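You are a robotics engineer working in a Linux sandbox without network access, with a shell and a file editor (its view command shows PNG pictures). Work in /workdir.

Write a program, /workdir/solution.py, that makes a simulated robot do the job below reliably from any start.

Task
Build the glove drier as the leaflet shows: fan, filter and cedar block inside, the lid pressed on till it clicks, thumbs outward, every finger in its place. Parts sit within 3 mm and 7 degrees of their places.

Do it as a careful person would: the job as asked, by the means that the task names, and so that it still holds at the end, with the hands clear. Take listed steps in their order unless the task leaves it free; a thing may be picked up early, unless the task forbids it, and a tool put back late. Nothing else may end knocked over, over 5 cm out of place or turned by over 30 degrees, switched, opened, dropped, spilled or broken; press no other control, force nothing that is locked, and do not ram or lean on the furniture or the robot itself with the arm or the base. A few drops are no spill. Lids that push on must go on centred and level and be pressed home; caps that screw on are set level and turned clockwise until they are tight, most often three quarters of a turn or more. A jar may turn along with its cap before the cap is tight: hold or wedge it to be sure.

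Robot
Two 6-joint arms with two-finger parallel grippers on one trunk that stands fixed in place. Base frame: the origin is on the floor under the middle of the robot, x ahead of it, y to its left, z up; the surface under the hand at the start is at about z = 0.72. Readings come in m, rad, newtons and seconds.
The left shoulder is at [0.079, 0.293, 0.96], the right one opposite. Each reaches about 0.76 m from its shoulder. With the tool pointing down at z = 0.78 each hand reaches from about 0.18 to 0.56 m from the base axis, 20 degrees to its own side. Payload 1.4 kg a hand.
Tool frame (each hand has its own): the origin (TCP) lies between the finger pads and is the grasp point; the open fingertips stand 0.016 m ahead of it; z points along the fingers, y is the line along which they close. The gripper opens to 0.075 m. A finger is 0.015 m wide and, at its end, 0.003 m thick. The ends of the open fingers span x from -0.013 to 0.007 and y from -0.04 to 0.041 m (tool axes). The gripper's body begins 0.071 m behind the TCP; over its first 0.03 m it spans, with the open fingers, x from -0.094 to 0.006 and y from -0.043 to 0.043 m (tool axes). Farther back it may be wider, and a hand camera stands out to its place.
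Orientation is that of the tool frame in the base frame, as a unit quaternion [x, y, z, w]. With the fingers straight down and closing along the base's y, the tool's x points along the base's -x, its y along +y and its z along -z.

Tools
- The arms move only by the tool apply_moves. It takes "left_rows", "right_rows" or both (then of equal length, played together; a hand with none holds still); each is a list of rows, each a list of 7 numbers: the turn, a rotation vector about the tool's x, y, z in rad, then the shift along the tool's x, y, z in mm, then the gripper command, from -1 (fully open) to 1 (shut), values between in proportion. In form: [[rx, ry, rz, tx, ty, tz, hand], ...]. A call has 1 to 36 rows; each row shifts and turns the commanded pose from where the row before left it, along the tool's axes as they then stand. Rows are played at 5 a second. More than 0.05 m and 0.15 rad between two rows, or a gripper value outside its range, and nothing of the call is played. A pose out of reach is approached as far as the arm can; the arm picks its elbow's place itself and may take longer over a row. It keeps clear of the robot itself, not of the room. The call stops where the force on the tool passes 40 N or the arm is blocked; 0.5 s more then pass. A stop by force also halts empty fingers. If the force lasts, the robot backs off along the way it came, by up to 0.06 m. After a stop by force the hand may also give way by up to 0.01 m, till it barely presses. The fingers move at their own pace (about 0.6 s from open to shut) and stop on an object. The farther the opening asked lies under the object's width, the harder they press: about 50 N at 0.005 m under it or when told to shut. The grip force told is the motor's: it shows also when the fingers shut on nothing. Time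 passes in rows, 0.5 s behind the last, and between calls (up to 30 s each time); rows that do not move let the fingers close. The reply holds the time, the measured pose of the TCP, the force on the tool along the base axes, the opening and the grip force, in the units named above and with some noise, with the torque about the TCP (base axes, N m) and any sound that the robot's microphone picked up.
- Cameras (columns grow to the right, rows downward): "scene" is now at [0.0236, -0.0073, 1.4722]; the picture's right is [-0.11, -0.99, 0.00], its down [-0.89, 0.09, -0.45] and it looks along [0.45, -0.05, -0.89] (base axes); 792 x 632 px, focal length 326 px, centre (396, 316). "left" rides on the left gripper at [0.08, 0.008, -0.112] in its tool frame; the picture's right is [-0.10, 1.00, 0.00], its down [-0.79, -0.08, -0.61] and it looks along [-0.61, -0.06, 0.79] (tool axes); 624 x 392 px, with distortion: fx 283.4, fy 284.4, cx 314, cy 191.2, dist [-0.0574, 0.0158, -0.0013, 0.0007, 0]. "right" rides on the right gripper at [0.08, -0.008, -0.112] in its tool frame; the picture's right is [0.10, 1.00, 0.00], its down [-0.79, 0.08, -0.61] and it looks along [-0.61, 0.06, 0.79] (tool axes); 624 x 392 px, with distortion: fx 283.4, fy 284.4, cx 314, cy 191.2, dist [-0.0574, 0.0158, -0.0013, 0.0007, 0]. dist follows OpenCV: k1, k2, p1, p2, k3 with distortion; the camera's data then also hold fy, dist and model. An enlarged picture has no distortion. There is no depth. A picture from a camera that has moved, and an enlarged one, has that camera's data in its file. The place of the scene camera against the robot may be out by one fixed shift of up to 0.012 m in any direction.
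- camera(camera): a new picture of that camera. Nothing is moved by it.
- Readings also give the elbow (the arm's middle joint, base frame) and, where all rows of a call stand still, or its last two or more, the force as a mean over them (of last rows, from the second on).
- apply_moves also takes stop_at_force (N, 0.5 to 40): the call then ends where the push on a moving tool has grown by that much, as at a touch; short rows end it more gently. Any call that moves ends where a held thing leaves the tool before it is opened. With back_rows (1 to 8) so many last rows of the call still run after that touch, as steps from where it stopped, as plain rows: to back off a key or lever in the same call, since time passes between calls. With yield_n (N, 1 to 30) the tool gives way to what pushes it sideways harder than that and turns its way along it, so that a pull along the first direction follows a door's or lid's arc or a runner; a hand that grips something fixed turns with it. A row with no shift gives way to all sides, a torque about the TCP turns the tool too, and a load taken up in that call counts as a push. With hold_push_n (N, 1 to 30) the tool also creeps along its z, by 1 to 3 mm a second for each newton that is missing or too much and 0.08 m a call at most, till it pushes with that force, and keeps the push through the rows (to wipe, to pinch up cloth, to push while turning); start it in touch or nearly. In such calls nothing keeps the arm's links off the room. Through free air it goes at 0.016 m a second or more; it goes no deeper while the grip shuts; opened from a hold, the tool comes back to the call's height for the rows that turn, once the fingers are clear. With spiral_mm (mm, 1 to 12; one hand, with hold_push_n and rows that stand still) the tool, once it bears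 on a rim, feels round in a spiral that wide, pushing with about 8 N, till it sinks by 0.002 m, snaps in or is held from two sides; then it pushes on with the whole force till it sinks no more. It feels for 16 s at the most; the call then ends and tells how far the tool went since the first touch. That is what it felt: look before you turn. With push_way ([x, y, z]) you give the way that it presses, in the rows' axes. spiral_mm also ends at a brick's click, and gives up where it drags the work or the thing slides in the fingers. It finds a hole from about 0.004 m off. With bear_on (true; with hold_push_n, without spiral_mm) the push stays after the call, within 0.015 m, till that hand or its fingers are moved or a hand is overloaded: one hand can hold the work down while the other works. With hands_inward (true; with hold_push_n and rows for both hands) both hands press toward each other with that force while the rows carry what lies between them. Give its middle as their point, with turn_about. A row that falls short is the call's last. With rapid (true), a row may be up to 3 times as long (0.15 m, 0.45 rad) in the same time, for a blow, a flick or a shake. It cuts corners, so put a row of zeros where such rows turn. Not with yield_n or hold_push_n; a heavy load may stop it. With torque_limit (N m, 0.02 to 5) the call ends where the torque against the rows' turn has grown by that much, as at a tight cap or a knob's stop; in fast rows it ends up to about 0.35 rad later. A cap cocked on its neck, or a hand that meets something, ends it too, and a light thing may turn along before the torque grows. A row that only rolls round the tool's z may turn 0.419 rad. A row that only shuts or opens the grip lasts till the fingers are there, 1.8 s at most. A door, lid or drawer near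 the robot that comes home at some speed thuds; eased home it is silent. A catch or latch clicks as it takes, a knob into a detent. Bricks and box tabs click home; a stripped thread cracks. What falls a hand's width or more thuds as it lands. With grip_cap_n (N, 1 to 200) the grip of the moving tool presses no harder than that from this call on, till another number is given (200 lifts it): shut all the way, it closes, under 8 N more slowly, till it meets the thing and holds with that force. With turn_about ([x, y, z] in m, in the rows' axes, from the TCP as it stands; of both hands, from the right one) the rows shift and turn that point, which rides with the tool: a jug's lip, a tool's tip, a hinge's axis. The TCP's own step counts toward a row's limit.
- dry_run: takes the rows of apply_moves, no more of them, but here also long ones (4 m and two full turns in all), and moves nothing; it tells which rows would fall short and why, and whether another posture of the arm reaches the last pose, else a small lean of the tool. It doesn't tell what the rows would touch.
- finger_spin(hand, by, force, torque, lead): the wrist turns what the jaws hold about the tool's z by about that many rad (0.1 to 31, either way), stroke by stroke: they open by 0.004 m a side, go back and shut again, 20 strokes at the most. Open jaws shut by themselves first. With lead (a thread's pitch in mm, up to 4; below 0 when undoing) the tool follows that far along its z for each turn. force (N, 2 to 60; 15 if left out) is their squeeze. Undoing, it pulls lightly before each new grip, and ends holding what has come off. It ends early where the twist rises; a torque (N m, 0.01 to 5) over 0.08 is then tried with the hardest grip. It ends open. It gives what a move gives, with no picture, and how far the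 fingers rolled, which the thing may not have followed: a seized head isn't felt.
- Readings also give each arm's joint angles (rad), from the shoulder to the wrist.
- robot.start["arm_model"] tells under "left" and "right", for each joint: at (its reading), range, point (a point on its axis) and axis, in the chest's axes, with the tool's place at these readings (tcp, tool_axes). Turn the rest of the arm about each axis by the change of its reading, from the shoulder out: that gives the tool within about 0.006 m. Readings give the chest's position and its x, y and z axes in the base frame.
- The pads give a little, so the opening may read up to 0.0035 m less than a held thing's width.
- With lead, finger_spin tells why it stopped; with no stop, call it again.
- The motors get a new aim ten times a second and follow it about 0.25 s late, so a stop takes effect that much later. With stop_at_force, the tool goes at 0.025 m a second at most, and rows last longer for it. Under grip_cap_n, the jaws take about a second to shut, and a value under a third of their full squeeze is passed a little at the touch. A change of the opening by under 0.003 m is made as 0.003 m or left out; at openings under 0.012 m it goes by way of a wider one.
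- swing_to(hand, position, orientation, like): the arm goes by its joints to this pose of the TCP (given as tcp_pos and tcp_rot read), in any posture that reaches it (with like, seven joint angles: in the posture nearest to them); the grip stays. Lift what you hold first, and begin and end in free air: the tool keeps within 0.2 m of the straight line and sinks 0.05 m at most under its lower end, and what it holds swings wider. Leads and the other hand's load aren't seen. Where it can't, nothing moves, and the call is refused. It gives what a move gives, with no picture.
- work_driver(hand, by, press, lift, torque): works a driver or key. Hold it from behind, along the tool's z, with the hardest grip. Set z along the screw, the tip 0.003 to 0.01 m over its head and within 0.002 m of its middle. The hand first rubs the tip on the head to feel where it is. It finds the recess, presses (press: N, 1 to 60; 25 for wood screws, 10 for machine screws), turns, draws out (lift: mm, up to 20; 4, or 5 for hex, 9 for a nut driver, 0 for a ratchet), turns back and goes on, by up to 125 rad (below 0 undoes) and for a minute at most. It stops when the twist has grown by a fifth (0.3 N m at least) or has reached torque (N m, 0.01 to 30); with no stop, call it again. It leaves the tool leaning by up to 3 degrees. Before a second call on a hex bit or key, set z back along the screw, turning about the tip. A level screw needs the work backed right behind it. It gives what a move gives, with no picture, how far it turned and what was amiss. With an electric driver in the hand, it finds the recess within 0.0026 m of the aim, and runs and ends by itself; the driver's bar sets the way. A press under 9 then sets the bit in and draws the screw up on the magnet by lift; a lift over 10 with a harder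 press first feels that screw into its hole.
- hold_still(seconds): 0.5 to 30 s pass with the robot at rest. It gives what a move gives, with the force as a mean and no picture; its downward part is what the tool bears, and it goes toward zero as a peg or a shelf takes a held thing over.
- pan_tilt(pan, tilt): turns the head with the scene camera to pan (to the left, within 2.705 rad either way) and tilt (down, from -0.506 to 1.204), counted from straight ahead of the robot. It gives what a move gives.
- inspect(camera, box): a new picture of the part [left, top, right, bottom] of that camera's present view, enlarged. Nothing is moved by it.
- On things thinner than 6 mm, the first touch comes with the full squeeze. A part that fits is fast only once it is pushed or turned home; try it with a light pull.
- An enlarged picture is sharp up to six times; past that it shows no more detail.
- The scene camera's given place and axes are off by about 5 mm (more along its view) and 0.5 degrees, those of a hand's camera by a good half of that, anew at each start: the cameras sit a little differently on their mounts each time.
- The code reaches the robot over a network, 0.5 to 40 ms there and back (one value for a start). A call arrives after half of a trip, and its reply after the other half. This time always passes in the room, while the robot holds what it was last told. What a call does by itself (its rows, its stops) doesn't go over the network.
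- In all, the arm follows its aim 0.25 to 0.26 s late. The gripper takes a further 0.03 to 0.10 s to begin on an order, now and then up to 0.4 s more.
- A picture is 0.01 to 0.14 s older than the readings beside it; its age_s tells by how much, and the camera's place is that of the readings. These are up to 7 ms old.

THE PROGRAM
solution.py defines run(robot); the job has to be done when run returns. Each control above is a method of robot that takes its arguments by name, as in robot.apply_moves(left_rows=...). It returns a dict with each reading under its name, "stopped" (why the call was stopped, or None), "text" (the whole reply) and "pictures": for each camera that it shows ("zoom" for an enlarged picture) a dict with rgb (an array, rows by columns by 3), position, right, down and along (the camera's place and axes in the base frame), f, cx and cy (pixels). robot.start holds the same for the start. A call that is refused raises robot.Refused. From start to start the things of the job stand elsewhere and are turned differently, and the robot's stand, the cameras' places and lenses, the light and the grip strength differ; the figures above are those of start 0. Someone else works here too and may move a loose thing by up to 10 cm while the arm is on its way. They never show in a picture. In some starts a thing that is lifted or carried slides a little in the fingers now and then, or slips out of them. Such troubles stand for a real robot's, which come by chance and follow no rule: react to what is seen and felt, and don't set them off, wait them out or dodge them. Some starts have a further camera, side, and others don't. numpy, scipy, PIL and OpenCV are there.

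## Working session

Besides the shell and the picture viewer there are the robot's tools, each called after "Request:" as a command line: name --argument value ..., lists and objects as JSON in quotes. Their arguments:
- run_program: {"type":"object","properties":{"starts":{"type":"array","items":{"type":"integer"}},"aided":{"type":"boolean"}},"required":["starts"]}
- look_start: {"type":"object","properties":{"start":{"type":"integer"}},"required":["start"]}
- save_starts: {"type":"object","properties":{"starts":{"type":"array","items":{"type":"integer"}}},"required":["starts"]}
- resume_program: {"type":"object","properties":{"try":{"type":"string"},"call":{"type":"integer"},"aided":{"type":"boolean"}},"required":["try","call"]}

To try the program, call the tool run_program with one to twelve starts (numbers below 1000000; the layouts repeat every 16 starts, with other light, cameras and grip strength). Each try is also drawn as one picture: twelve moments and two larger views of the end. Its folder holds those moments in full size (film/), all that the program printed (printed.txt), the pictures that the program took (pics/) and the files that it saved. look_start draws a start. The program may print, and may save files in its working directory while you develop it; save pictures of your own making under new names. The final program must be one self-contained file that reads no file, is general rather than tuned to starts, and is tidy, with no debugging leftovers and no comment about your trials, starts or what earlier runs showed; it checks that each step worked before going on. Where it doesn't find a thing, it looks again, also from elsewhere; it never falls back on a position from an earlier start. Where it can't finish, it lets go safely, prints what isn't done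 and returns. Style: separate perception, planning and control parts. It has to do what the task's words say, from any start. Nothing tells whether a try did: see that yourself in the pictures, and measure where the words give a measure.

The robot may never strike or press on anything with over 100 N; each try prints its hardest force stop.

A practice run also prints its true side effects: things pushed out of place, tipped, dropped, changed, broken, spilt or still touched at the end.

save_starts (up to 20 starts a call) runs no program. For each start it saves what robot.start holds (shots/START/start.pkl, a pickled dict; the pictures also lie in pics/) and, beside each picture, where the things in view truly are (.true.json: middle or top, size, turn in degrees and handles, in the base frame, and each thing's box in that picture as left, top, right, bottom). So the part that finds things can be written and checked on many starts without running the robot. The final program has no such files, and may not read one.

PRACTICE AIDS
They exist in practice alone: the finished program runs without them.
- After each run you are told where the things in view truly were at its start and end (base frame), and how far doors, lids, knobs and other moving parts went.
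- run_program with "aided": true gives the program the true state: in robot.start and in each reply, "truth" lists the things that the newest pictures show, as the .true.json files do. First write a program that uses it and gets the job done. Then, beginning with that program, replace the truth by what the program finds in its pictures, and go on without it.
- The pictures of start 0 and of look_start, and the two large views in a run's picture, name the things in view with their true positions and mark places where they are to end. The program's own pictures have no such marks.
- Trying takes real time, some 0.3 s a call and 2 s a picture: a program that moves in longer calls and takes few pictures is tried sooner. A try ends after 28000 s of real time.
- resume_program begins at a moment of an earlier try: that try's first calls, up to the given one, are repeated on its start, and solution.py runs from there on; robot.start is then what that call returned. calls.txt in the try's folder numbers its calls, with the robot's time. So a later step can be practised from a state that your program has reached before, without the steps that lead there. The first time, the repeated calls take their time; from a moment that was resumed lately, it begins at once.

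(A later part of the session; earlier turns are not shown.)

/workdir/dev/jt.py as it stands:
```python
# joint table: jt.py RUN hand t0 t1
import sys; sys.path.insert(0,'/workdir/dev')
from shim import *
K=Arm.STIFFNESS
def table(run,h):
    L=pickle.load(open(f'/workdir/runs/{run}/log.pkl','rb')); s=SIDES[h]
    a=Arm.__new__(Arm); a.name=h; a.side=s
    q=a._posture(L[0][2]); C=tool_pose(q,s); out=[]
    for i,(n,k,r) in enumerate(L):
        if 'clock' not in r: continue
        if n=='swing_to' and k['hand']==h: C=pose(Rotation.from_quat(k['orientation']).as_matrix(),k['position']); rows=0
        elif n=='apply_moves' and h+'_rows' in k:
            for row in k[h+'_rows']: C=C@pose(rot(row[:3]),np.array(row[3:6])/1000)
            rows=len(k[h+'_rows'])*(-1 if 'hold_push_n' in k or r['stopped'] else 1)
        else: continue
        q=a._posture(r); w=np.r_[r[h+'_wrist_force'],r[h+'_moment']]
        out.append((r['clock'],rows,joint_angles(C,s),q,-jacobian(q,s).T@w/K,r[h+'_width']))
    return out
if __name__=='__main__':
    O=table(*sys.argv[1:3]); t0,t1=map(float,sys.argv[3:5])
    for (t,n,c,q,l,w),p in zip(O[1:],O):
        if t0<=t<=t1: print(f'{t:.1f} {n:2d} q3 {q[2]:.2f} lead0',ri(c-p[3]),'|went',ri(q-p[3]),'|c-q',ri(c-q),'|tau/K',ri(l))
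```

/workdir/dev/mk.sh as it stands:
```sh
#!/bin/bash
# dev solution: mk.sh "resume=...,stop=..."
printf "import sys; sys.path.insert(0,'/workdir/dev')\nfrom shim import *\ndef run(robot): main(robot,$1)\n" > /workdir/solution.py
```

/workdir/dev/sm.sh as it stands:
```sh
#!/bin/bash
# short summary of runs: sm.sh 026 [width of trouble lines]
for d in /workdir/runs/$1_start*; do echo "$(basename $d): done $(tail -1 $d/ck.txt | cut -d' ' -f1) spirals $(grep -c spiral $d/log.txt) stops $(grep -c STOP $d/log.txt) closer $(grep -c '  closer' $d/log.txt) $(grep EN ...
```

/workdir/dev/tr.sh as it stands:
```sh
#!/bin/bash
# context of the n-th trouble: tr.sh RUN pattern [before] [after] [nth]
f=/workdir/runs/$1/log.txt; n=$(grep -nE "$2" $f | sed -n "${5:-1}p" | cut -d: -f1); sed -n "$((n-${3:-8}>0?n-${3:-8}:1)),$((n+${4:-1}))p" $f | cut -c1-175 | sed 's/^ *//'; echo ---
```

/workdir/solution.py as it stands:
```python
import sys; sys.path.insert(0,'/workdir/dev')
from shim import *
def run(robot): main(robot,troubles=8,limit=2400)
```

```bash
cd /workdir && dev/mk.sh "troubles=12,limit=2800" && rm -rf runs/031_start62/re runs/031_start56/re
```

```text
(no output)
```

Request:
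run_program --starts '[65,66,67,69,68,71,73,74]' --aided true

```text
start 65: the program ran to its end; ended at 1235 s after 1290 calls; force stops 0; side effects: none; picture: runs/032_start65/film.png
truly, at the start (base frame, m): glove drier base middle [0.42, -0.1, 0.752], turned -90.0 degrees; fan wheel middle [0.369, 0.139, 0.741], turned -14.0 degrees; air filter middle [0.428, -0.499, 0.744], turned 171.0 degrees; cedar block middle [0.182, -0.364, 0.738], turned 98.0 degrees; wrist tube middle [0.231, 0.227, 0.758], turned 166.0 degrees; drier palm middle [0.247, 0.33, 0.768], turned -173.0 degrees; little finger tube middle [0.546, 0.207, 0.745], turned 111.0 degrees; medium finger tube middle [0.217, 0.175, 0.761], turned 180.0 degrees; long finger tube middle [0.475, 0.095, 0.766], turned -90.0 degrees; medium finger tube middle [0.51, 0.171, 0.761], turned -155.0 degrees; thumb tube middle [0.295, 0.182, 0.753], turned -61.0 degrees; wrist tube middle [0.375, -0.291, 0.758], turned 162.0 degrees; drier palm middle [0.375, -0.414, 0.768], turned -90.0 degrees; little finger tube middle [0.368, -0.508, 0.754], turned 3.0 degrees; medium finger tube middle [0.514, 0.006, 0.761], turned -121.0 degrees; long finger tube middle [0.475, -0.495, 0.766], turned -90.0 degrees
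truly, at the end (base frame, m): glove drier base middle [0.42, -0.1, 0.752], turned -90.0 degrees; fan wheel middle [0.421, -0.1, 0.753], turned -59.0 degrees; wrist tube middle [0.421, -0.028, 0.809], turned 90.0 degrees; drier palm middle [0.421, -0.015, 0.859], turned 90.0 degrees; little finger tube middle [0.421, -0.065, 0.907], turned 110.0 degrees; medium finger tube middle [0.421, -0.041, 0.914], turned -30.0 degrees; long finger tube middle [0.421, -0.017, 0.92], turned -106.0 degrees; medium finger tube middle [0.422, 0.007, 0.914], turned -141.0 degrees; thumb tube middle [0.422, 0.035, 0.882], turned 13.0 degrees; wrist tube middle [0.42, -0.172, 0.809], turned -90.0 degrees; drier palm middle [0.42, -0.186, 0.859], turned -90.0 degrees; little finger tube middle [0.42, -0.137, 0.907], turned 137.0 degrees; medium finger tube middle [0.42, -0.161, 0.914], turned -105.0 degrees; long finger tube middle [0.419, -0.184, 0.92], turned 31.0 degrees; medium finger tube middle [0.419, -0.208, 0.914], turned 37.0 degrees; thumb tube middle [0.42, -0.236, 0.882], turned -34.0 degrees

start 66: the program ran to its end; ended at 1366 s after 1299 calls; force stops 0; side effects: none; picture: runs/032_start66/film.png
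truly, at the start (base frame, m): glove drier base middle [0.42, -0.05, 0.752], turned -90.0 degrees; fan wheel middle [0.212, 0.259, 0.741], turned 27.0 degrees; air filter middle [0.363, -0.259, 0.744], turned -4.0 degrees; cedar block middle [0.309, -0.336, 0.741], turned 118.0 degrees; wrist tube middle [0.495, 0.376, 0.758], turned -1.0 degrees; drier palm middle [0.311, 0.315, 0.768], turned 99.0 degrees; little finger tube middle [0.576, 0.104, 0.745], turned 81.0 degrees; medium finger tube middle [0.349, 0.156, 0.761], turned 112.0 degrees; long finger tube middle [0.475, 0.145, 0.766], turned -90.0 degrees; medium finger tube middle [0.42, 0.251, 0.761], turned -119.0 degrees; thumb tube middle [0.314, 0.221, 0.753], turned -21.0 degrees; wrist tube middle [0.308, -0.233, 0.758], turned -24.0 degrees; drier palm middle [0.264, -0.544, 0.734], turned -17.0 degrees; little finger tube middle [0.363, -0.461, 0.754], turned -109.0 degrees; medium finger tube middle [0.525, 0.058, 0.761], turned -116.0 degrees; long finger tube middle [0.475, -0.445, 0.766], turned -90.0 degrees
truly, at the end (base frame, m): glove drier base middle [0.42, -0.05, 0.752], turned -90.0 degrees; air filter middle [0.42, -0.13, 0.752], turned 90.0 degrees; cedar block middle [0.42, 0.038, 0.749], turned -90.0 degrees; wrist tube middle [0.421, 0.021, 0.809], turned -90.0 degrees; drier palm middle [0.421, 0.035, 0.859], turned 91.0 degrees; little finger tube middle [0.422, -0.015, 0.907], turned 110.0 degrees; medium finger tube middle [0.421, 0.057, 0.914], turned -172.0 degrees; long finger tube middle [0.421, 0.033, 0.92], turned -104.0 degrees; medium finger tube middle [0.421, 0.009, 0.914], turned -118.0 degrees; thumb tube middle [0.421, 0.085, 0.882], turned 55.0 degrees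; wrist tube middle [0.42, -0.123, 0.809], turned 90.0 degrees; drier palm middle [0.42, -0.136, 0.859], turned -90.0 degrees; little finger tube middle [0.42, -0.087, 0.907], turned -4.0 degrees; medium finger tube middle [0.42, -0.111, 0.914], turned -101.0 degrees; long finger tube middle [0.42, -0.135, 0.92], turned 76.0 degrees; medium finger tube middle [0.42, -0.159, 0.914], turned 148.0 degrees

start 67: the program ran to its end; ended at 1673 s after 1419 calls; force stops 0; side effects: none; picture: runs/032_start67/film.png
truly, at the start (base frame, m): glove drier base middle [0.47, 0.0, 0.752], turned -90.0 degrees; fan wheel middle [0.567, 0.437, 0.741], turned 135.0 degrees; air filter middle [0.279, -0.465, 0.73], turned 90.0 degrees; cedar block middle [0.288, -0.333, 0.741], turned -96.0 degrees; wrist tube middle [0.365, 0.201, 0.758], turned 174.0 degrees; drier palm middle [0.411, 0.509, 0.734], turned -12.0 degrees; little finger tube middle [0.491, 0.318, 0.754], turned 95.0 degrees; medium finger tube middle [0.413, 0.206, 0.761], turned -78.0 degrees; long finger tube middle [0.525, 0.195, 0.766], turned -90.0 degrees; medium finger tube middle [0.61, 0.069, 0.752], turned 95.0 degrees; thumb tube middle [0.246, 0.289, 0.753], turned -86.0 degrees; wrist tube middle [0.45, -0.278, 0.758], turned -50.0 degrees; drier palm middle [0.463, -0.438, 0.768], turned -173.0 degrees; little finger tube middle [0.416, -0.175, 0.754], turned -1.0 degrees; medium finger tube middle [0.487, -0.16, 0.761], turned -178.0 degrees; long finger tube middle [0.525, -0.395, 0.766], turned -90.0 degrees
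truly, at the end (base frame, m): glove drier base middle [0.471, 0.0, 0.752], turned -90.0 degrees; fan wheel middle [0.471, 0.0, 0.753], turned 53.0 degrees; wrist tube middle [0.47, 0.072, 0.809], turned 90.0 degrees; drier palm middle [0.411, 0.509, 0.734], turned -12.0 degrees; little finger tube middle [0.491, 0.318, 0.754], turned 95.0 degrees; medium finger tube middle [0.413, 0.206, 0.761], turned -78.0 degrees; long finger tube middle [0.525, 0.195, 0.766], turned -90.0 degrees; medium finger tube middle [0.43, 0.381, 0.761], turned 34.0 degrees; thumb tube middle [0.246, 0.289, 0.753], turned -86.0 degrees; wrist tube middle [0.471, -0.072, 0.809], turned -90.0 degrees; drier palm middle [0.463, -0.438, 0.768], turned -173.0 degrees; little finger tube middle [0.416, -0.175, 0.754], turned -1.0 degrees; medium finger tube middle [0.487, -0.16, 0.761], turned -178.0 degrees; long finger tube middle [0.525, -0.395, 0.766], turned -90.0 degrees; medium finger tube middle [0.51, -0.336, 0.761], turned 88.0 degrees; thumb tube middle [0.562, -0.138, 0.753], turned 112.0 degrees

start 69: the program ran to its end; ended at 1469 s after 1473 calls; force stops 0; side effects: none; picture: runs/032_start69/film.png
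truly, at the start (base frame, m): glove drier base middle [0.42, 0.05, 0.752], turned -90.0 degrees; fan wheel middle [0.23, 0.422, 0.741], turned -32.0 degrees; air filter middle [0.258, -0.137, 0.744], turned -123.0 degrees; cedar block middle [0.182, -0.262, 0.738], turned -82.0 degrees; wrist tube middle [0.291, 0.315, 0.758], turned -79.0 degrees; drier palm middle [0.361, 0.391, 0.769], turned -82.0 degrees; little finger tube middle [0.521, 0.218, 0.754], turned -113.0 degrees; medium finger tube middle [0.294, 0.417, 0.761], turned -165.0 degrees; long finger tube middle [0.475, 0.245, 0.766], turned -90.0 degrees; medium finger tube middle [0.555, 0.259, 0.752], turned -90.0 degrees; thumb tube middle [0.514, 0.444, 0.753], turned -15.0 degrees; wrist tube middle [0.317, -0.206, 0.758], turned -168.0 degrees; drier palm middle [0.375, -0.364, 0.768], turned -97.0 degrees; little finger tube middle [0.455, -0.398, 0.745], turned 168.0 degrees; medium finger tube middle [0.517, 0.097, 0.761], turned 52.0 degrees; long finger tube middle [0.475, -0.345, 0.766], turned -90.0 degrees
truly, at the end (base frame, m): glove drier base middle [0.42, 0.05, 0.752], turned -90.0 degrees; fan wheel middle [0.42, 0.05, 0.753], turned 7.0 degrees; air filter middle [0.42, -0.03, 0.752], turned -90.0 degrees; wrist tube middle [0.421, 0.122, 0.809], turned -89.0 degrees; drier palm middle [0.421, 0.135, 0.859], turned 91.0 degrees; little finger tube middle [0.421, 0.086, 0.907], turned -143.0 degrees; medium finger tube middle [0.421, 0.11, 0.914], turned -119.0 degrees; long finger tube middle [0.421, 0.133, 0.92], turned -121.0 degrees; medium finger tube middle [0.42, 0.158, 0.914], turned -119.0 degrees; thumb tube middle [0.419, 0.186, 0.882], turned -43.0 degrees;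 wrist tube middle [0.42, -0.022, 0.809], turned -91.0 degrees; drier palm middle [0.42, -0.036, 0.859], turned -92.0 degrees; little finger tube middle [0.421, 0.014, 0.907], turned -62.0 degrees; medium finger tube middle [0.42, -0.01, 0.914], turned 50.0 degrees; long finger tube middle [0.42, -0.034, 0.92], turned 89.0 degrees; medium finger tube middle [0.419, -0.058, 0.914], turned 132.0 degrees

start 68: the program ran to its end; ended at 1424 s after 1515 calls; force stops 0; side effects: none; picture: runs/032_start68/film.png
truly, at the start (base frame, m): glove drier base middle [0.42, -0.05, 0.752], turned -90.0 degrees; fan wheel middle [0.202, 0.211, 0.741], turned -95.0 degrees; air filter middle [0.252, -0.44, 0.744], turned -166.0 degrees; cedar block middle [0.198, -0.239, 0.741], turned -7.0 degrees; wrist tube middle [0.294, 0.302, 0.758], turned -102.0 degrees; drier palm middle [0.289, 0.186, 0.768], turned 74.0 degrees; little finger tube middle [0.5, -0.051, 0.754], turned 37.0 degrees; medium finger tube middle [0.252, 0.398, 0.752], turned 153.0 degrees; long finger tube middle [0.475, 0.145, 0.766], turned -90.0 degrees; medium finger tube middle [0.483, 0.257, 0.761], turned -96.0 degrees; thumb tube middle [0.344, 0.306, 0.753], turned 105.0 degrees; wrist tube middle [0.358, -0.231, 0.758], turned 57.0 degrees; drier palm middle [0.397, -0.555, 0.734], turned 174.0 degrees; little finger tube middle [0.252, -0.266, 0.754], turned -175.0 degrees; medium finger tube middle [0.526, -0.299, 0.761], turned 28.0 degrees; long finger tube middle [0.475, -0.445, 0.766], turned -90.0 degrees
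truly, at the end (base frame, m): glove drier base middle [0.421, -0.05, 0.752], turned -90.0 degrees; fan wheel middle [0.42, -0.049, 0.753], turned -151.0 degrees; cedar block middle [0.421, 0.038, 0.749], turned -90.0 degrees; wrist tube middle [0.42, 0.023, 0.809], turned 90.0 degrees; drier palm middle [0.421, 0.036, 0.859], turned 89.0 degrees; little finger tube middle [0.42, -0.013, 0.907], turned -11.0 degrees; medium finger tube middle [0.42, 0.011, 0.914], turned -133.0 degrees; long finger tube middle [0.42, 0.035, 0.92], turned -122.0 degrees; medium finger tube middle [0.421, 0.058, 0.914], turned -39.0 degrees; thumb tube middle [0.422, 0.086, 0.882], turned 179.0 degrees; wrist tube middle [0.42, -0.121, 0.809], turned 90.0 degrees; drier palm middle [0.421, -0.135, 0.859], turned -89.0 degrees; little finger tube middle [0.42, -0.086, 0.907], turned 110.0 degrees; medium finger tube middle [0.42, -0.11, 0.914], turned -169.0 degrees; long finger tube middle [0.421, -0.134, 0.92], turned 31.0 degrees; medium finger tube middle [0.421, -0.157, 0.914], turned 63.0 degrees

start 71: the program ran to its end; ended at 1798 s after 1576 calls; force stops 0; side effects: none; picture: runs/032_start71/film.png
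truly, at the start (base frame, m): glove drier base middle [0.47, 0.0, 0.752], turned -90.0 degrees; fan wheel middle [0.267, 0.395, 0.741], turned -172.0 degrees; air filter middle [0.309, -0.416, 0.744], turned -112.0 degrees; cedar block middle [0.439, -0.2, 0.741], turned -168.0 degrees; wrist tube middle [0.388, 0.275, 0.758], turned 151.0 degrees; drier palm middle [0.451, 0.407, 0.768], turned -87.0 degrees; little finger tube middle [0.588, 0.03, 0.745], turned 150.0 degrees; medium finger tube middle [0.388, 0.473, 0.728], turned -176.0 degrees; long finger tube middle [0.525, 0.195, 0.766], turned -90.0 degrees; medium finger tube middle [0.466, 0.234, 0.761], turned -76.0 degrees; thumb tube middle [0.212, 0.291, 0.729], turned 86.0 degrees; wrist tube middle [0.255, -0.352, 0.758], turned 69.0 degrees; drier palm middle [0.423, -0.437, 0.768], turned -88.0 degrees; little finger tube middle [0.353, -0.339, 0.754], turned -169.0 degrees; medium finger tube middle [0.611, -0.008, 0.737], turned -82.0 degrees; long finger tube middle [0.525, -0.395, 0.766], turned -90.0 degrees
truly, at the end (base frame, m): glove drier base middle [0.47, 0.0, 0.752], turned -90.0 degrees; fan wheel middle [0.47, 0.0, 0.753], turned 38.0 degrees; cedar block middle [0.471, 0.088, 0.749], turned -90.0 degrees; wrist tube middle [0.47, 0.072, 0.809], turned 90.0 degrees; drier palm middle [0.47, 0.085, 0.859], turned 90.0 degrees; little finger tube middle [0.472, -0.036, 0.907], turned 2.0 degrees; medium finger tube middle [0.469, -0.108, 0.914], turned -168.0 degrees; long finger tube middle [0.47, 0.083, 0.92], turned -151.0 degrees; medium finger tube middle [0.47, 0.059, 0.914], turned -76.0 degrees; thumb tube middle [0.468, -0.135, 0.882], turned -64.0 degrees; wrist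 tube middle [0.47, -0.072, 0.809], turned -91.0 degrees; drier palm middle [0.47, -0.085, 0.859], turned -92.0 degrees; little finger tube middle [0.47, 0.036, 0.907], turned -34.0 degrees; medium finger tube middle [0.471, -0.06, 0.914], turned -90.0 degrees; long finger tube middle [0.47, -0.084, 0.92], turned 28.0 degrees; medium finger tube middle [0.47, 0.107, 0.914], turned -149.0 degrees

start 73: the program ran to its end; ended at 1221 s after 1225 calls; force stops 0; side effects: none; picture: runs/032_start73/film.png
truly, at the start (base frame, m): glove drier base middle [0.42, -0.05, 0.752], turned -90.0 degrees; fan wheel middle [0.22, 0.23, 0.741], turned -4.0 degrees; air filter middle [0.23, -0.277, 0.744], turned -67.0 degrees; cedar block middle [0.425, -0.399, 0.741], turned 55.0 degrees; wrist tube middle [0.386, 0.137, 0.758], turned -147.0 degrees; drier palm middle [0.377, 0.375, 0.768], turned 110.0 degrees; little finger tube middle [0.556, 0.249, 0.727], turned 88.0 degrees; medium finger tube middle [0.508, 0.312, 0.761], turned 137.0 degrees; long finger tube middle [0.475, 0.145, 0.766], turned -90.0 degrees; medium finger tube middle [0.523, 0.123, 0.761], turned -20.0 degrees; thumb tube middle [0.232, 0.332, 0.753], turned -62.0 degrees; wrist tube middle [0.322, -0.298, 0.758], turned 83.0 degrees; drier palm middle [0.389, -0.218, 0.768], turned 0.0 degrees; little finger tube middle [0.277, -0.219, 0.754], turned -66.0 degrees; medium finger tube middle [0.546, -0.06, 0.752], turned 52.0 degrees; long finger tube middle [0.475, -0.445, 0.766], turned -90.0 degrees
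truly, at the end (base frame, m): glove drier base middle [0.42, -0.05, 0.752], turned -90.0 degrees; fan wheel middle [0.42, -0.05, 0.753], turned -139.0 degrees; wrist tube middle [0.421, 0.022, 0.809], turned 88.0 degrees; drier palm middle [0.421, 0.035, 0.859], turned 87.0 degrees; little finger tube middle [0.42, -0.086, 0.907], turned -5.0 degrees; medium finger tube middle [0.42, 0.01, 0.914], turned -47.0 degrees; long finger tube middle [0.421, 0.034, 0.92], turned -125.0 degrees; medium finger tube middle [0.423, 0.058, 0.914], turned -10.0 degrees; thumb tube middle [0.424, 0.086, 0.882], turned -64.0 degrees; wrist tube middle [0.42, -0.122, 0.809], turned 90.0 degrees; drier palm middle [0.42, -0.136, 0.859], turned -90.0 degrees; little finger tube middle [0.419, -0.014, 0.907], turned 141.0 degrees; medium finger tube middle [0.42, -0.111, 0.914], turned 56.0 degrees; long finger tube middle [0.42, -0.134, 0.92], turned 58.0 degrees; medium finger tube middle [0.421, -0.159, 0.914], turned -34.0 degrees; thumb tube middle [0.421, -0.186, 0.882], turned 54.0 degrees

start 74: the program ran to its end; ended at 2803 s after 2201 calls; force stops 0; side effects: none; picture: runs/032_start74/film.png
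truly, at the start (base frame, m): glove drier base middle [0.42, -0.05, 0.752], turned -90.0 degrees; fan wheel middle [0.313, 0.237, 0.741], turned 85.0 degrees; air filter middle [0.201, -0.356, 0.744], turned -9.0 degrees; cedar block middle [0.366, -0.496, 0.74], turned 136.0 degrees; wrist tube middle [0.195, 0.28, 0.758], turned -19.0 degrees; drier palm middle [0.505, 0.447, 0.734], turned 9.0 degrees; little finger tube middle [0.555, 0.238, 0.727], turned 90.0 degrees; medium finger tube middle [0.317, 0.141, 0.761], turned 98.0 degrees; long finger tube middle [0.475, 0.145, 0.766], turned -90.0 degrees; medium finger tube middle [0.51, 0.131, 0.761], turned -83.0 degrees; thumb tube middle [0.51, 0.346, 0.753], turned 108.0 degrees; wrist tube middle [0.299, -0.229, 0.758], turned -61.0 degrees; drier palm middle [0.33, -0.353, 0.768], turned -90.0 degrees; little finger tube middle [0.252, -0.397, 0.754], turned 173.0 degrees; medium finger tube middle [0.504, -0.124, 0.761], turned -122.0 degrees; long finger tube middle [0.475, -0.445, 0.766], turned -90.0 degrees
truly, at the end (base frame, m): glove drier base middle [0.42, -0.05, 0.752], turned -90.0 degrees; fan wheel middle [0.42, -0.05, 0.753], turned 161.0 degrees; wrist tube middle [0.42, 0.022, 0.809], turned -92.0 degrees; drier palm middle [0.472, -0.072, 0.819], turned -82.0 degrees; little finger tube middle [0.555, 0.238, 0.727], turned 90.0 degrees; medium finger tube middle [0.317, 0.141, 0.761], turned 98.0 degrees; long finger tube middle [0.475, 0.145, 0.766], turned -90.0 degrees; medium finger tube middle [0.51, 0.131, 0.761], turned -83.0 degrees; thumb tube middle [0.51, 0.346, 0.753], turned 108.0 degrees; wrist tube middle [0.42, -0.122, 0.809], turned -90.0 degrees; drier palm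 middle [0.421, 0.036, 0.859], turned 87.0 degrees; little finger tube middle [0.252, -0.397, 0.754], turned 173.0 degrees; medium finger tube middle [0.504, -0.124, 0.761], turned -122.0 degrees; long finger tube middle [0.475, -0.445, 0.766], turned -90.0 degrees; medium finger tube middle [0.558, -0.009, 0.752], turned 125.0 degrees; thumb tube middle [0.555, -0.372, 0.729], turned -96.0 degrees
```

```bash
cd /workdir && dev/sm.sh 032 130 16
```

```text
032_start65: done 18 spirals 3 stops 4 closer 8 END t=1235 real 1955 cpu 303 {'a
 t=482 left wrist tube: the right arm was stopped: stopped in row 26 (right hand): the arm was blocked (arm near the robot's bod
 t=1235 the glove drier is built
032_start66: done 18 spirals 6 stops 3 closer 3 END t=1366 real 2214 cpu 337 {'a
 t=1366 the glove drier is built
032_start67: done 5 spirals 4 stops 3 closer 97 END t=1673 real 2134 cpu 286 {'a
 t=129 the thumb isn't where it was
 t=664 filter: the filter doesn't enter its seat
 t=968 right wrist tube: the right wrist tube doesn't sit right
 t=986 no closer look: no hand can look there
 t=986 no closer look: no hand can look there
 t=986 no closer look: no hand can look there
 t=1060 right wrist tube: it can't be found
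 t=1073 no closer look: no hand can look there
 t=1073 no closer look: no hand can look there
 t=1073 no closer look: no hand can look there
 t=1147 right wrist tube: it can't be found
 t=1160 no closer look: no hand can look there
 t=1160 no closer look: no hand can look there
 t=1160 no closer look: no hand can look there
 t=1234 right wrist tube: it can't be found
 t=1247 no closer look: no hand can look there
032_start68: done 18 spirals 4 stops 5 closer 7 END t=1424 real 2227 cpu 369 {'a
 t=114 the little finger isn't where it was
 t=372 fan: the right arm was stopped: out of reach
 t=476 fan: the left arm was stopped: out of reach
 t=824 right palm: the right arm was stopped: stopped in row 8 (right hand): the held thing left the tool; the commanded pose is
 t=1424 the glove drier is built
032_start69: done 18 spirals 6 stops 6 closer 6 END t=1468 real 2264 cpu 324 {'a
 t=94 the thumb isn't where it was
 t=116 cedar block: the wrist tube stands otherwise than was thought
 t=136 cedar block: the wrist tube isn't seen where it was
 t=144 the wrist tube isn't where it was
 t=180 cedar block: the right arm was stopped: stopped in row 18 (right hand): the held thing left the tool; the commanded pose 
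 t=363 cedar block: the left arm was stopped: stopped in row 1 (left hand): the arm was blocked; the commanded pose is now the m
 t=396 cedar block: the left arm was stopped: stopped in row 7 (left hand): the arm was blocked; the commanded pose is now the m
 t=401 freeing the left hand: the left arm was stopped: stopped in row 7 (left hand): the arm was blocked; the commanded pose is
 t=569 fan: the left arm was stopped: out of reach
 t=1468 the glove drier is built
032_start71: done 18 spirals 1 stops 5 closer 37 END t=1798 real 2554 cpu 480 {'a
 t=165 cedar block: the left arm was stopped: stopped in row 24 (left hand): the held thing left the tool; the commanded pose is
 t=454 lid: the lid isn't seen where it was
 t=461 the lid isn't where it was
 t=494 lid: the right arm was stopped: stopped in row 13 (right hand): the held thing left the tool; the commanded pose is now t
 t=1244 right ring finger: the left arm was stopped: stopped in row 9 (left hand): the held thing left the tool; the commanded p
 t=1389 no closer look: no hand can look there
 t=1404 no closer look: no hand can look there
 t=1497 right index finger: the left arm was stopped: stopped in row 1 (left hand): the held thing left the tool; the commanded 
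 t=1538 no closer look: no hand can look there
 t=1558 no closer look: no hand can look there
 t=1563 no closer look: no hand can look there
 t=1798 the glove drier is built
032_start73: done 18 spirals 6 stops 2 closer 4 END t=1220 real 2020 cpu 299 {'a
 t=331 fan: the right arm was stopped: out of reach
 t=1220 the glove drier is built
032_start74: done 7 spirals 4 stops 3 closer 222 END t=2803 real 3151 cpu 514 {'a
 t=461 filter: the filter doesn't enter its seat
 t=880 right palm: the palm isn't seen where it was
 t=885 the palm isn't where it was
 t=967 right palm: the left arm was stopped: stopped in row 24 (left hand): the held thing left the tool; the commanded pose is 
 t=975 the medium finger isn't where it was
 t=991 no closer look: no hand can look there
 t=991 no closer look: no hand can look there
 t=1064 no closer look: no hand can look there
 t=1088 no closer look: no hand can look there
 t=1133 no closer look: no hand can look there
 t=1140 no closer look: no hand can look there
 t=1315 right palm: it can't be found
 t=1326 no closer look: no hand can look there
 t=1326 no closer look: no hand can look there
 t=1456 no closer look: no hand can look there
 t=1517 no closer look: no hand can look there
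```

```bash
cd /workdir && dev/tr.sh 032_start67 "wrist tube doesn't sit" 14 12; cat dev/lk.py
```

```text
confirms palm True 0.44 1.0
confirms thumb True 0.15 1.0
== right wrist tube t=920 wrist tube@[444.0 -295.1 758.9] right z[0.4 0.0 -0.9] y[0.0 1.0 0.0]  cpu 1
[118] tool 0.6/0.1 ag 0.73 0.77/320 d 3.3/5.5  e-t[-6.5 -17.2 0.1] y-50.0 t0
[119] tool 0.9/0.1 ag 0.77 0.88/320 d 2.4/3.5  e-t[-6.0 -17.0 -0.7] y-50.0 t0
[120] tool 0.6/0.2 ag 0.75 0.82/320 d 0.6/5.3  e-t[-3.8 -15.4 -1.3] y-50.0 t1
[121] tool 0.4/0.1 ag 0.81 0.68/320 d 1.2/0.4 p[-0.0 1.5 30.7] r[-0.0 -0.1 -0.0] e-t[-2.0 -15.9 -1.9] y-90.0 t6
[122] tool 0.4/0.1 ag 0.82 0.75/320 d 0.0/0.6 p[1.7 2.9 30.3] r[0.3 -0.6 0.5] e-t[-1.5 -16.1 -1.2] y-90.0 t6
[123] tool 0.2/0.1 ag 0.83 0.76/320 d 0.5/0.4 p[-1.2 -0.6 25.3] r[-0.5 -0.2 0.4] e-t[-1.8 -15.9 -1.2] y-90.0 t6
[124] tool 0.7/0.2 ag 0.80 0.72/320 d 0.4/0.4 p[0.2 -0.0 12.2] r[-0.2 -1.0 0.4] e-t[-1.6 -16.4 -1.6] y-90.0 t5
push 8 p[0.2 0.1 7.3] r[0.2 -0.4 0.5] -> p[-0.3 -0.2 7.3] r[0.1 -0.2 0.6] [0.8, 0.1, 8.9]  
[125] tool 0.4/0.1 ag 0.74 0.35/320 d 1.3/0.2  e-t[-4.8 -16.3 7.7] y-90.0 t0
[126] tool 0.2/0.0 ag 0.76 0.43/320 d 1.9/1.9  e-t[-5.3 -16.4 9.0] y-90.0 t0
seated [1.4 9.9 1.9]
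!! t=968 right wrist tube: the right wrist tube doesn't sit right
confirms palm True 0.44 1.0
confirms thumb True 0.17 1.0
[127] tool 0.9/0.1 ag 0.78
closer [465.7 -88.4 818.0] wrist tube ->
[128] tool 1.1/0.2 ag 0.82
closer [502.2 -467.4 735.0] None ->
!! t=986 no closer look: no hand can look there
!! t=986 no closer look: no hand can look there
!! t=986 no closer look: no hand can look there
[129] tool 0.5/0.1 ag 0.79
closer [412.2 -466.6 735.0] None ->
[130] tool 1.1/0.2 ag 0.90
---
# offline looks: Look(path).run()
import sys; sys.path.insert(0,'/workdir/dev')
from shim import *
import shim
class Look:
        s.path=path; s.world,s.arm,s.focus,s.priors,s.head,s.seat=load(path); s.pics,s.truth,s.c1,s.c2=pickle.load(REST[0])
        s.d=path.split('/lk/')[0].removesuffix('/re'); s.tag=s.d.split('/')[-1].replace('_start','.')+'/'+path[-7:-4]
        s.arm.limbs[-1]=Frame(None,s.arm.eye,CAMERA)
        s.part=s.priors[0].frame if s.priors else None; s.held=s.part is not None and s.part is s.arm.held
    def run(s):
        num=sorted({int(f.split('/')[-1].split('_')[0]) for f in glob.glob(s.d+'/pics/*.png')}); it=iter(s.pics); s.views=[]
        def nxt(frame):
            k,f,c=next(it); s.views.append(View(cv2.imread(f'{s.d}/pics/{num[k]:03d}_zoom.png')[...,::-1].copy(),f,c,frame)); return s.views[-1]
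        s.arm.picture=lambda *a:nxt(s.arm.eye)
        if s.head: s.head.picture=lambda *a:nxt(s.head.frame.copy())
        s.before=s.part.T if s.part else None
        s.r=ORIG[dv,'look'](s.world,s.arm,s.focus,s.priors,s.head); return s
    def true(s,p):
        c=[t for t in s.truth or [] if TK.get(t['name']) is p.kind]
        t=c and min(c,key=lambda t:norm(t['centre']-p.middle)); return t if t and norm(t['centre']-p.middle)<.04 else None
    def err(s):
        "middle error relative to the base, and tilt error"
        b=s.world.all_of(BASE)[0]; tb,t=s.true(b),s.true(s.part)
        if not (t and tb): return None
        off=b.middle-tb['centre']; off[2]=0
        return s.part.middle-t['centre']-off, np.arccos(min(s.part.T[2,2],1))/DEG-t.get('tilt',0)
    def draw(s,k,sc=1,only=False): return draw(s.views[k],[s.part] if only else [s.world.mat]+s.world.parts,s.world.bodies()+s.arm.hand()+s.arm.limbs,s=sc,most=160)
def looks(*pats):
    for p in pats:
        for f in sorted(glob.glob(f'/workdir/runs/{p}/lk/*.pkl')+glob.glob(f'/workdir/runs/{p}/re/lk/*.pkl')): yield Look(f)
def one(tag):
    r,n=tag.split('/'); r=r.replace('.','_start'); return Look((glob.glob(f'/workdir/runs/{r}/lk/{n}.pkl')+glob.glob(f'/workdir/runs/{r}/re/lk/{n}.pkl'))[0])
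```

```bash
cd /workdir && for k in 1 2 3 4; do dev/tr.sh 032_start71 "left the tool" 5 4 $k; done; dev/tr.sh 032_start68 "left the tool" 4 4;  dev/tr.sh 032_start69 "left the tool" 4 4; dev/tr.sh 032_start74 "left the tool" 4 4
```

```text
confirms thumb True 0.45 1.0
== cedar block t=124 little finger@[593.3 13.2 745.0] left z[-0.5 0.0 -0.9] y[-0.0 -1.0 -0.0] STOP[396.9 363.1 729.0][0.0 0.0 1.0] cpu 15
[14] tool 1.1/0.2 ag 0.74 0.90/262 d 0.9/0.1  e-t[6.0 -17.3 0.2] y150.0 t0
[15] tool 0.5/0.2 ag 0.75 0.88/262 d 0.5/0.0  e-t[5.6 -17.3 0.6] y150.0 t0
[16] tool 0.9/0.3 ag 0.71 0.52/224 d 1.0/0.5  e-t[5.2 -17.1 1.3] y150.0 t0
!! t=165 cedar block: the left arm was stopped: stopped in row 24 (left hand): the held thing left the tool; the commanded pose is now the measured one
confirms thumb True 0.44 1.0
[17] tool 0.5/0.4 ag 0.82
closer [379.3 395.8 736.5] little finger -> little finger? 0.63 [378.8 396.1 736.5] tilt 90 e-t[6.8 -16.9 -0.5] y28.0 t90
[18] tool 0.6/0.3 ag 0.79
---
closer [347.5 -123.1 744.6] lid -> lid 0.89 [346.2 -123.6 744.6] tilt 0 
== lid t=468 lid@[346.2 -123.6 744.6] right z[0.3 0.3 -0.9] y[-0.7 0.7 0.0]  cpu 1
[49] tool 0.7/0.0 ag 0.79 0.84/320 d 1.2/0.3  
[50] tool 0.6/0.2 ag 0.74 0.87/320 d 0.1/0.1  
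[51] tool 0.4/0.1 ag 0.78 0.82/320 d 0.2/0.1  
!! t=494 lid: the right arm was stopped: stopped in row 13 (right hand): the held thing left the tool; the commanded pose is now the measured one
confirms thumb True 0.47 1.0
[52] tool 1.3/0.1 ag 0.91
closer [360.2 -50.1 744.6] lid -> lid 0.83 [359.9 -50.3 744.6] tilt 0 
== lid t=510 lid@[359.9 -50.3 744.6] right z[0.2 0.3 -0.9] y[-0.9 0.5 0.0]  cpu 1
---
seated [0.3 0.4 0.1]
== right ring finger t=1189 medium finger@[477.3 282.9 737.2] left z[-0.9 0.0 -0.4] y[0.0 1.0 0.0]  cpu 33
[146] tool 1.1/0.1 ag 0.67 0.47/320 d 0.7/0.3  e-t[4.0 -21.8 0.3] y-31.0 t90
[147] tool 0.6/0.1 ag 0.66 0.42/320 d 0.5/0.1  e-t[3.8 -22.3 0.3] y-31.0 t90
[148] tool 0.2/0.1 ag 0.70 0.45/262 d 4.0/3.1  e-t[4.1 -20.8 -1.3] y-31.0 t90
!! t=1244 right ring finger: the left arm was stopped: stopped in row 9 (left hand): the held thing left the tool; the commanded pose is now the measured one
[149] tool 0.7/0.2 ag 0.73
closer [473.8 258.3 737.0] medium finger -> medium finger? 0.62 [474.3 258.9 737.0] tilt 90 e-t[7.3 -16.1 0.0] y-32.0 t90
[150] tool 1.2/0.1 ag 0.95
closer [474.3 258.9 737.0] medium finger -> medium finger? 0.61 [473.7 258.5 737.0] tilt 90 e-t[6.7 -16.5 0.0] y-32.0 t90
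---
closer [605.2 -107.7 735.0] None ->
== right index finger t=1453 medium finger@[394.6 456.4 728.0] left z[-1.0 0.0 0.3] y[0.0 1.0 0.0] STOP[311.8 91.1 737.0][1.0 0.0 0.0] cpu 17
[169] tool 0.4/0.0 ag 0.82 0.79/320 d 1.1/0.1  e-t[7.5 -17.2 0.2] y-176.0 t90
[170] tool 0.5/0.0 ag 0.81 0.78/320 d 0.1/0.0  e-t[7.5 -17.3 0.2] y-176.0 t90
[171] tool 0.2/0.0 ag 0.64 0.40/194 d 4.1/2.6  e-t[6.5 -13.0 23.6] y180.0 t90
!! t=1497 right index finger: the left arm was stopped: stopped in row 1 (left hand): the held thing left the tool; the commanded pose is now the measured one
[172] tool 2.0/0.3 ag 0.76
closer [398.9 455.9 728.0] medium finger -> medium finger 0.67 [399.6 456.2 728.0] tilt 90 e-t[7.6 -16.8 0.0] y180.0 t90
[173] tool 1.2/0.2 ag 0.71
closer [598.1 -98.7 752.0] medium finger ->
---
== right palm t=798 palm@[396.9 -555.5 734.0] right z[-1.0 -0.1 0.0] y[-0.0 -0.0 -1.0] STOP[399.8 -422.5 743.0][1.0 0.0 0.0] cpu 3
[89] tool 1.0/0.2 ag 0.84 0.86/320 d 0.3/0.6  e-t[0.2 -0.7 -0.0] y174.0 t90
[90] tool 0.3/0.1 ag 0.83 0.83/320 d 0.4/0.3  e-t[0.4 -0.6 0.0] y174.0 t90
[91] tool 0.4/0.2 ag 0.76 0.64/320 d 0.2/0.7  e-t[0.5 -1.4 -0.3] y174.0 t90
!! t=824 right palm: the right arm was stopped: stopped in row 8 (right hand): the held thing left the tool; the commanded pose is now the measured one
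confirms medium finger True 0.36 1.0
[92] tool 0.6/0.1 ag 0.90
closer [388.6 -521.7 739.9] palm -> palm 0.76 [388.8 -524.0 738.5] tilt 95 e-t[-1.2 -1.0 -0.5] y161.0 t97
== right palm t=838 palm@[388.8 -524.0 738.5] right z[-1.0 -0.1 0.0] y[-0.0 -0.0 -1.0] STOP[399.8 -422.5 743.0][1.0 0.0 0.0] cpu 4
---
== cedar block t=152 wrist tube@[316.3 -205.5 758.0] right z[0.0 0.0 -1.0] y[1.0 0.0 0.0] STOP[399.6 -169.5 729.0][0.0 0.0 1.0] cpu 3
[16] tool 1.1/0.2 ag 0.77 0.68/320 d 0.7/0.3  e-t[-0.3 -0.1 -0.2] y-168.0 t0
[17] tool 0.1/0.0 ag 0.76 0.67/320 d 0.1/0.1  e-t[-0.2 -0.1 -0.3] y-168.0 t0
[18] tool 1.2/0.2 ag 0.79 0.75/320 d 1.2/0.6  e-t[-0.4 -0.3 -0.5] y-168.0 t0
!! t=180 cedar block: the right arm was stopped: stopped in row 18 (right hand): the held thing left the tool; the commanded pose is now the measured one
[19] tool 0.7/0.0 ag 0.80 0.82/320 d 25.1/1.2 p[-1.3 -6.5 26.0] r[-0.1 -1.0 0.3] e-t[0.3 -0.0 -1.0] y120.0 t0
[20] tool 0.3/0.1 ag 0.76 0.83/320 d 0.3/1.0 p[0.1 -1.6 20.1] r[-0.0 0.7 -1.0] e-t[-0.0 0.3 -0.9] y149.0 t1
[21] tool 0.5/0.2 ag 0.78 0.80/320 d 1.8/0.5  e-t[-0.6 0.4 0.1] y150.0 t0
== cedar block t=205 wrist tube@[298.4 -250.6 758.1] right z[0.0 0.0 -1.0] y[1.0 0.0 0.0] STOP[399.6 -169.5 729.0][0.0 0.0 1.0] cpu 3
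---
== right palm t=940 palm@[281.4 331.7 743.3] left z[-0.8 0.0 -0.6] y[-0.0 -1.0 -0.0]  cpu 3
[123] tool 1.2/0.4 ag 0.77 0.69/320 d 0.0/0.2  e-t[0.4 0.8 0.2] y-60.0 t90
[124] tool 0.3/0.1 ag 0.73 0.63/320 d 0.4/0.2  e-t[0.4 1.1 -0.0] y-60.0 t90
[125] tool 0.3/0.2 ag 0.71 0.57/320 d 0.6/0.9  e-t[0.6 0.9 -0.8] y-60.0 t90
!! t=967 right palm: the left arm was stopped: stopped in row 24 (left hand): the held thing left the tool; the commanded pose is now the measured one
confirms medium finger False 0.0 0.73
!! t=975 the medium finger isn't where it was
[126] tool 0.8/0.2 ag 0.80
closer [506.1 -81.4 770.5] palm ->
---
```

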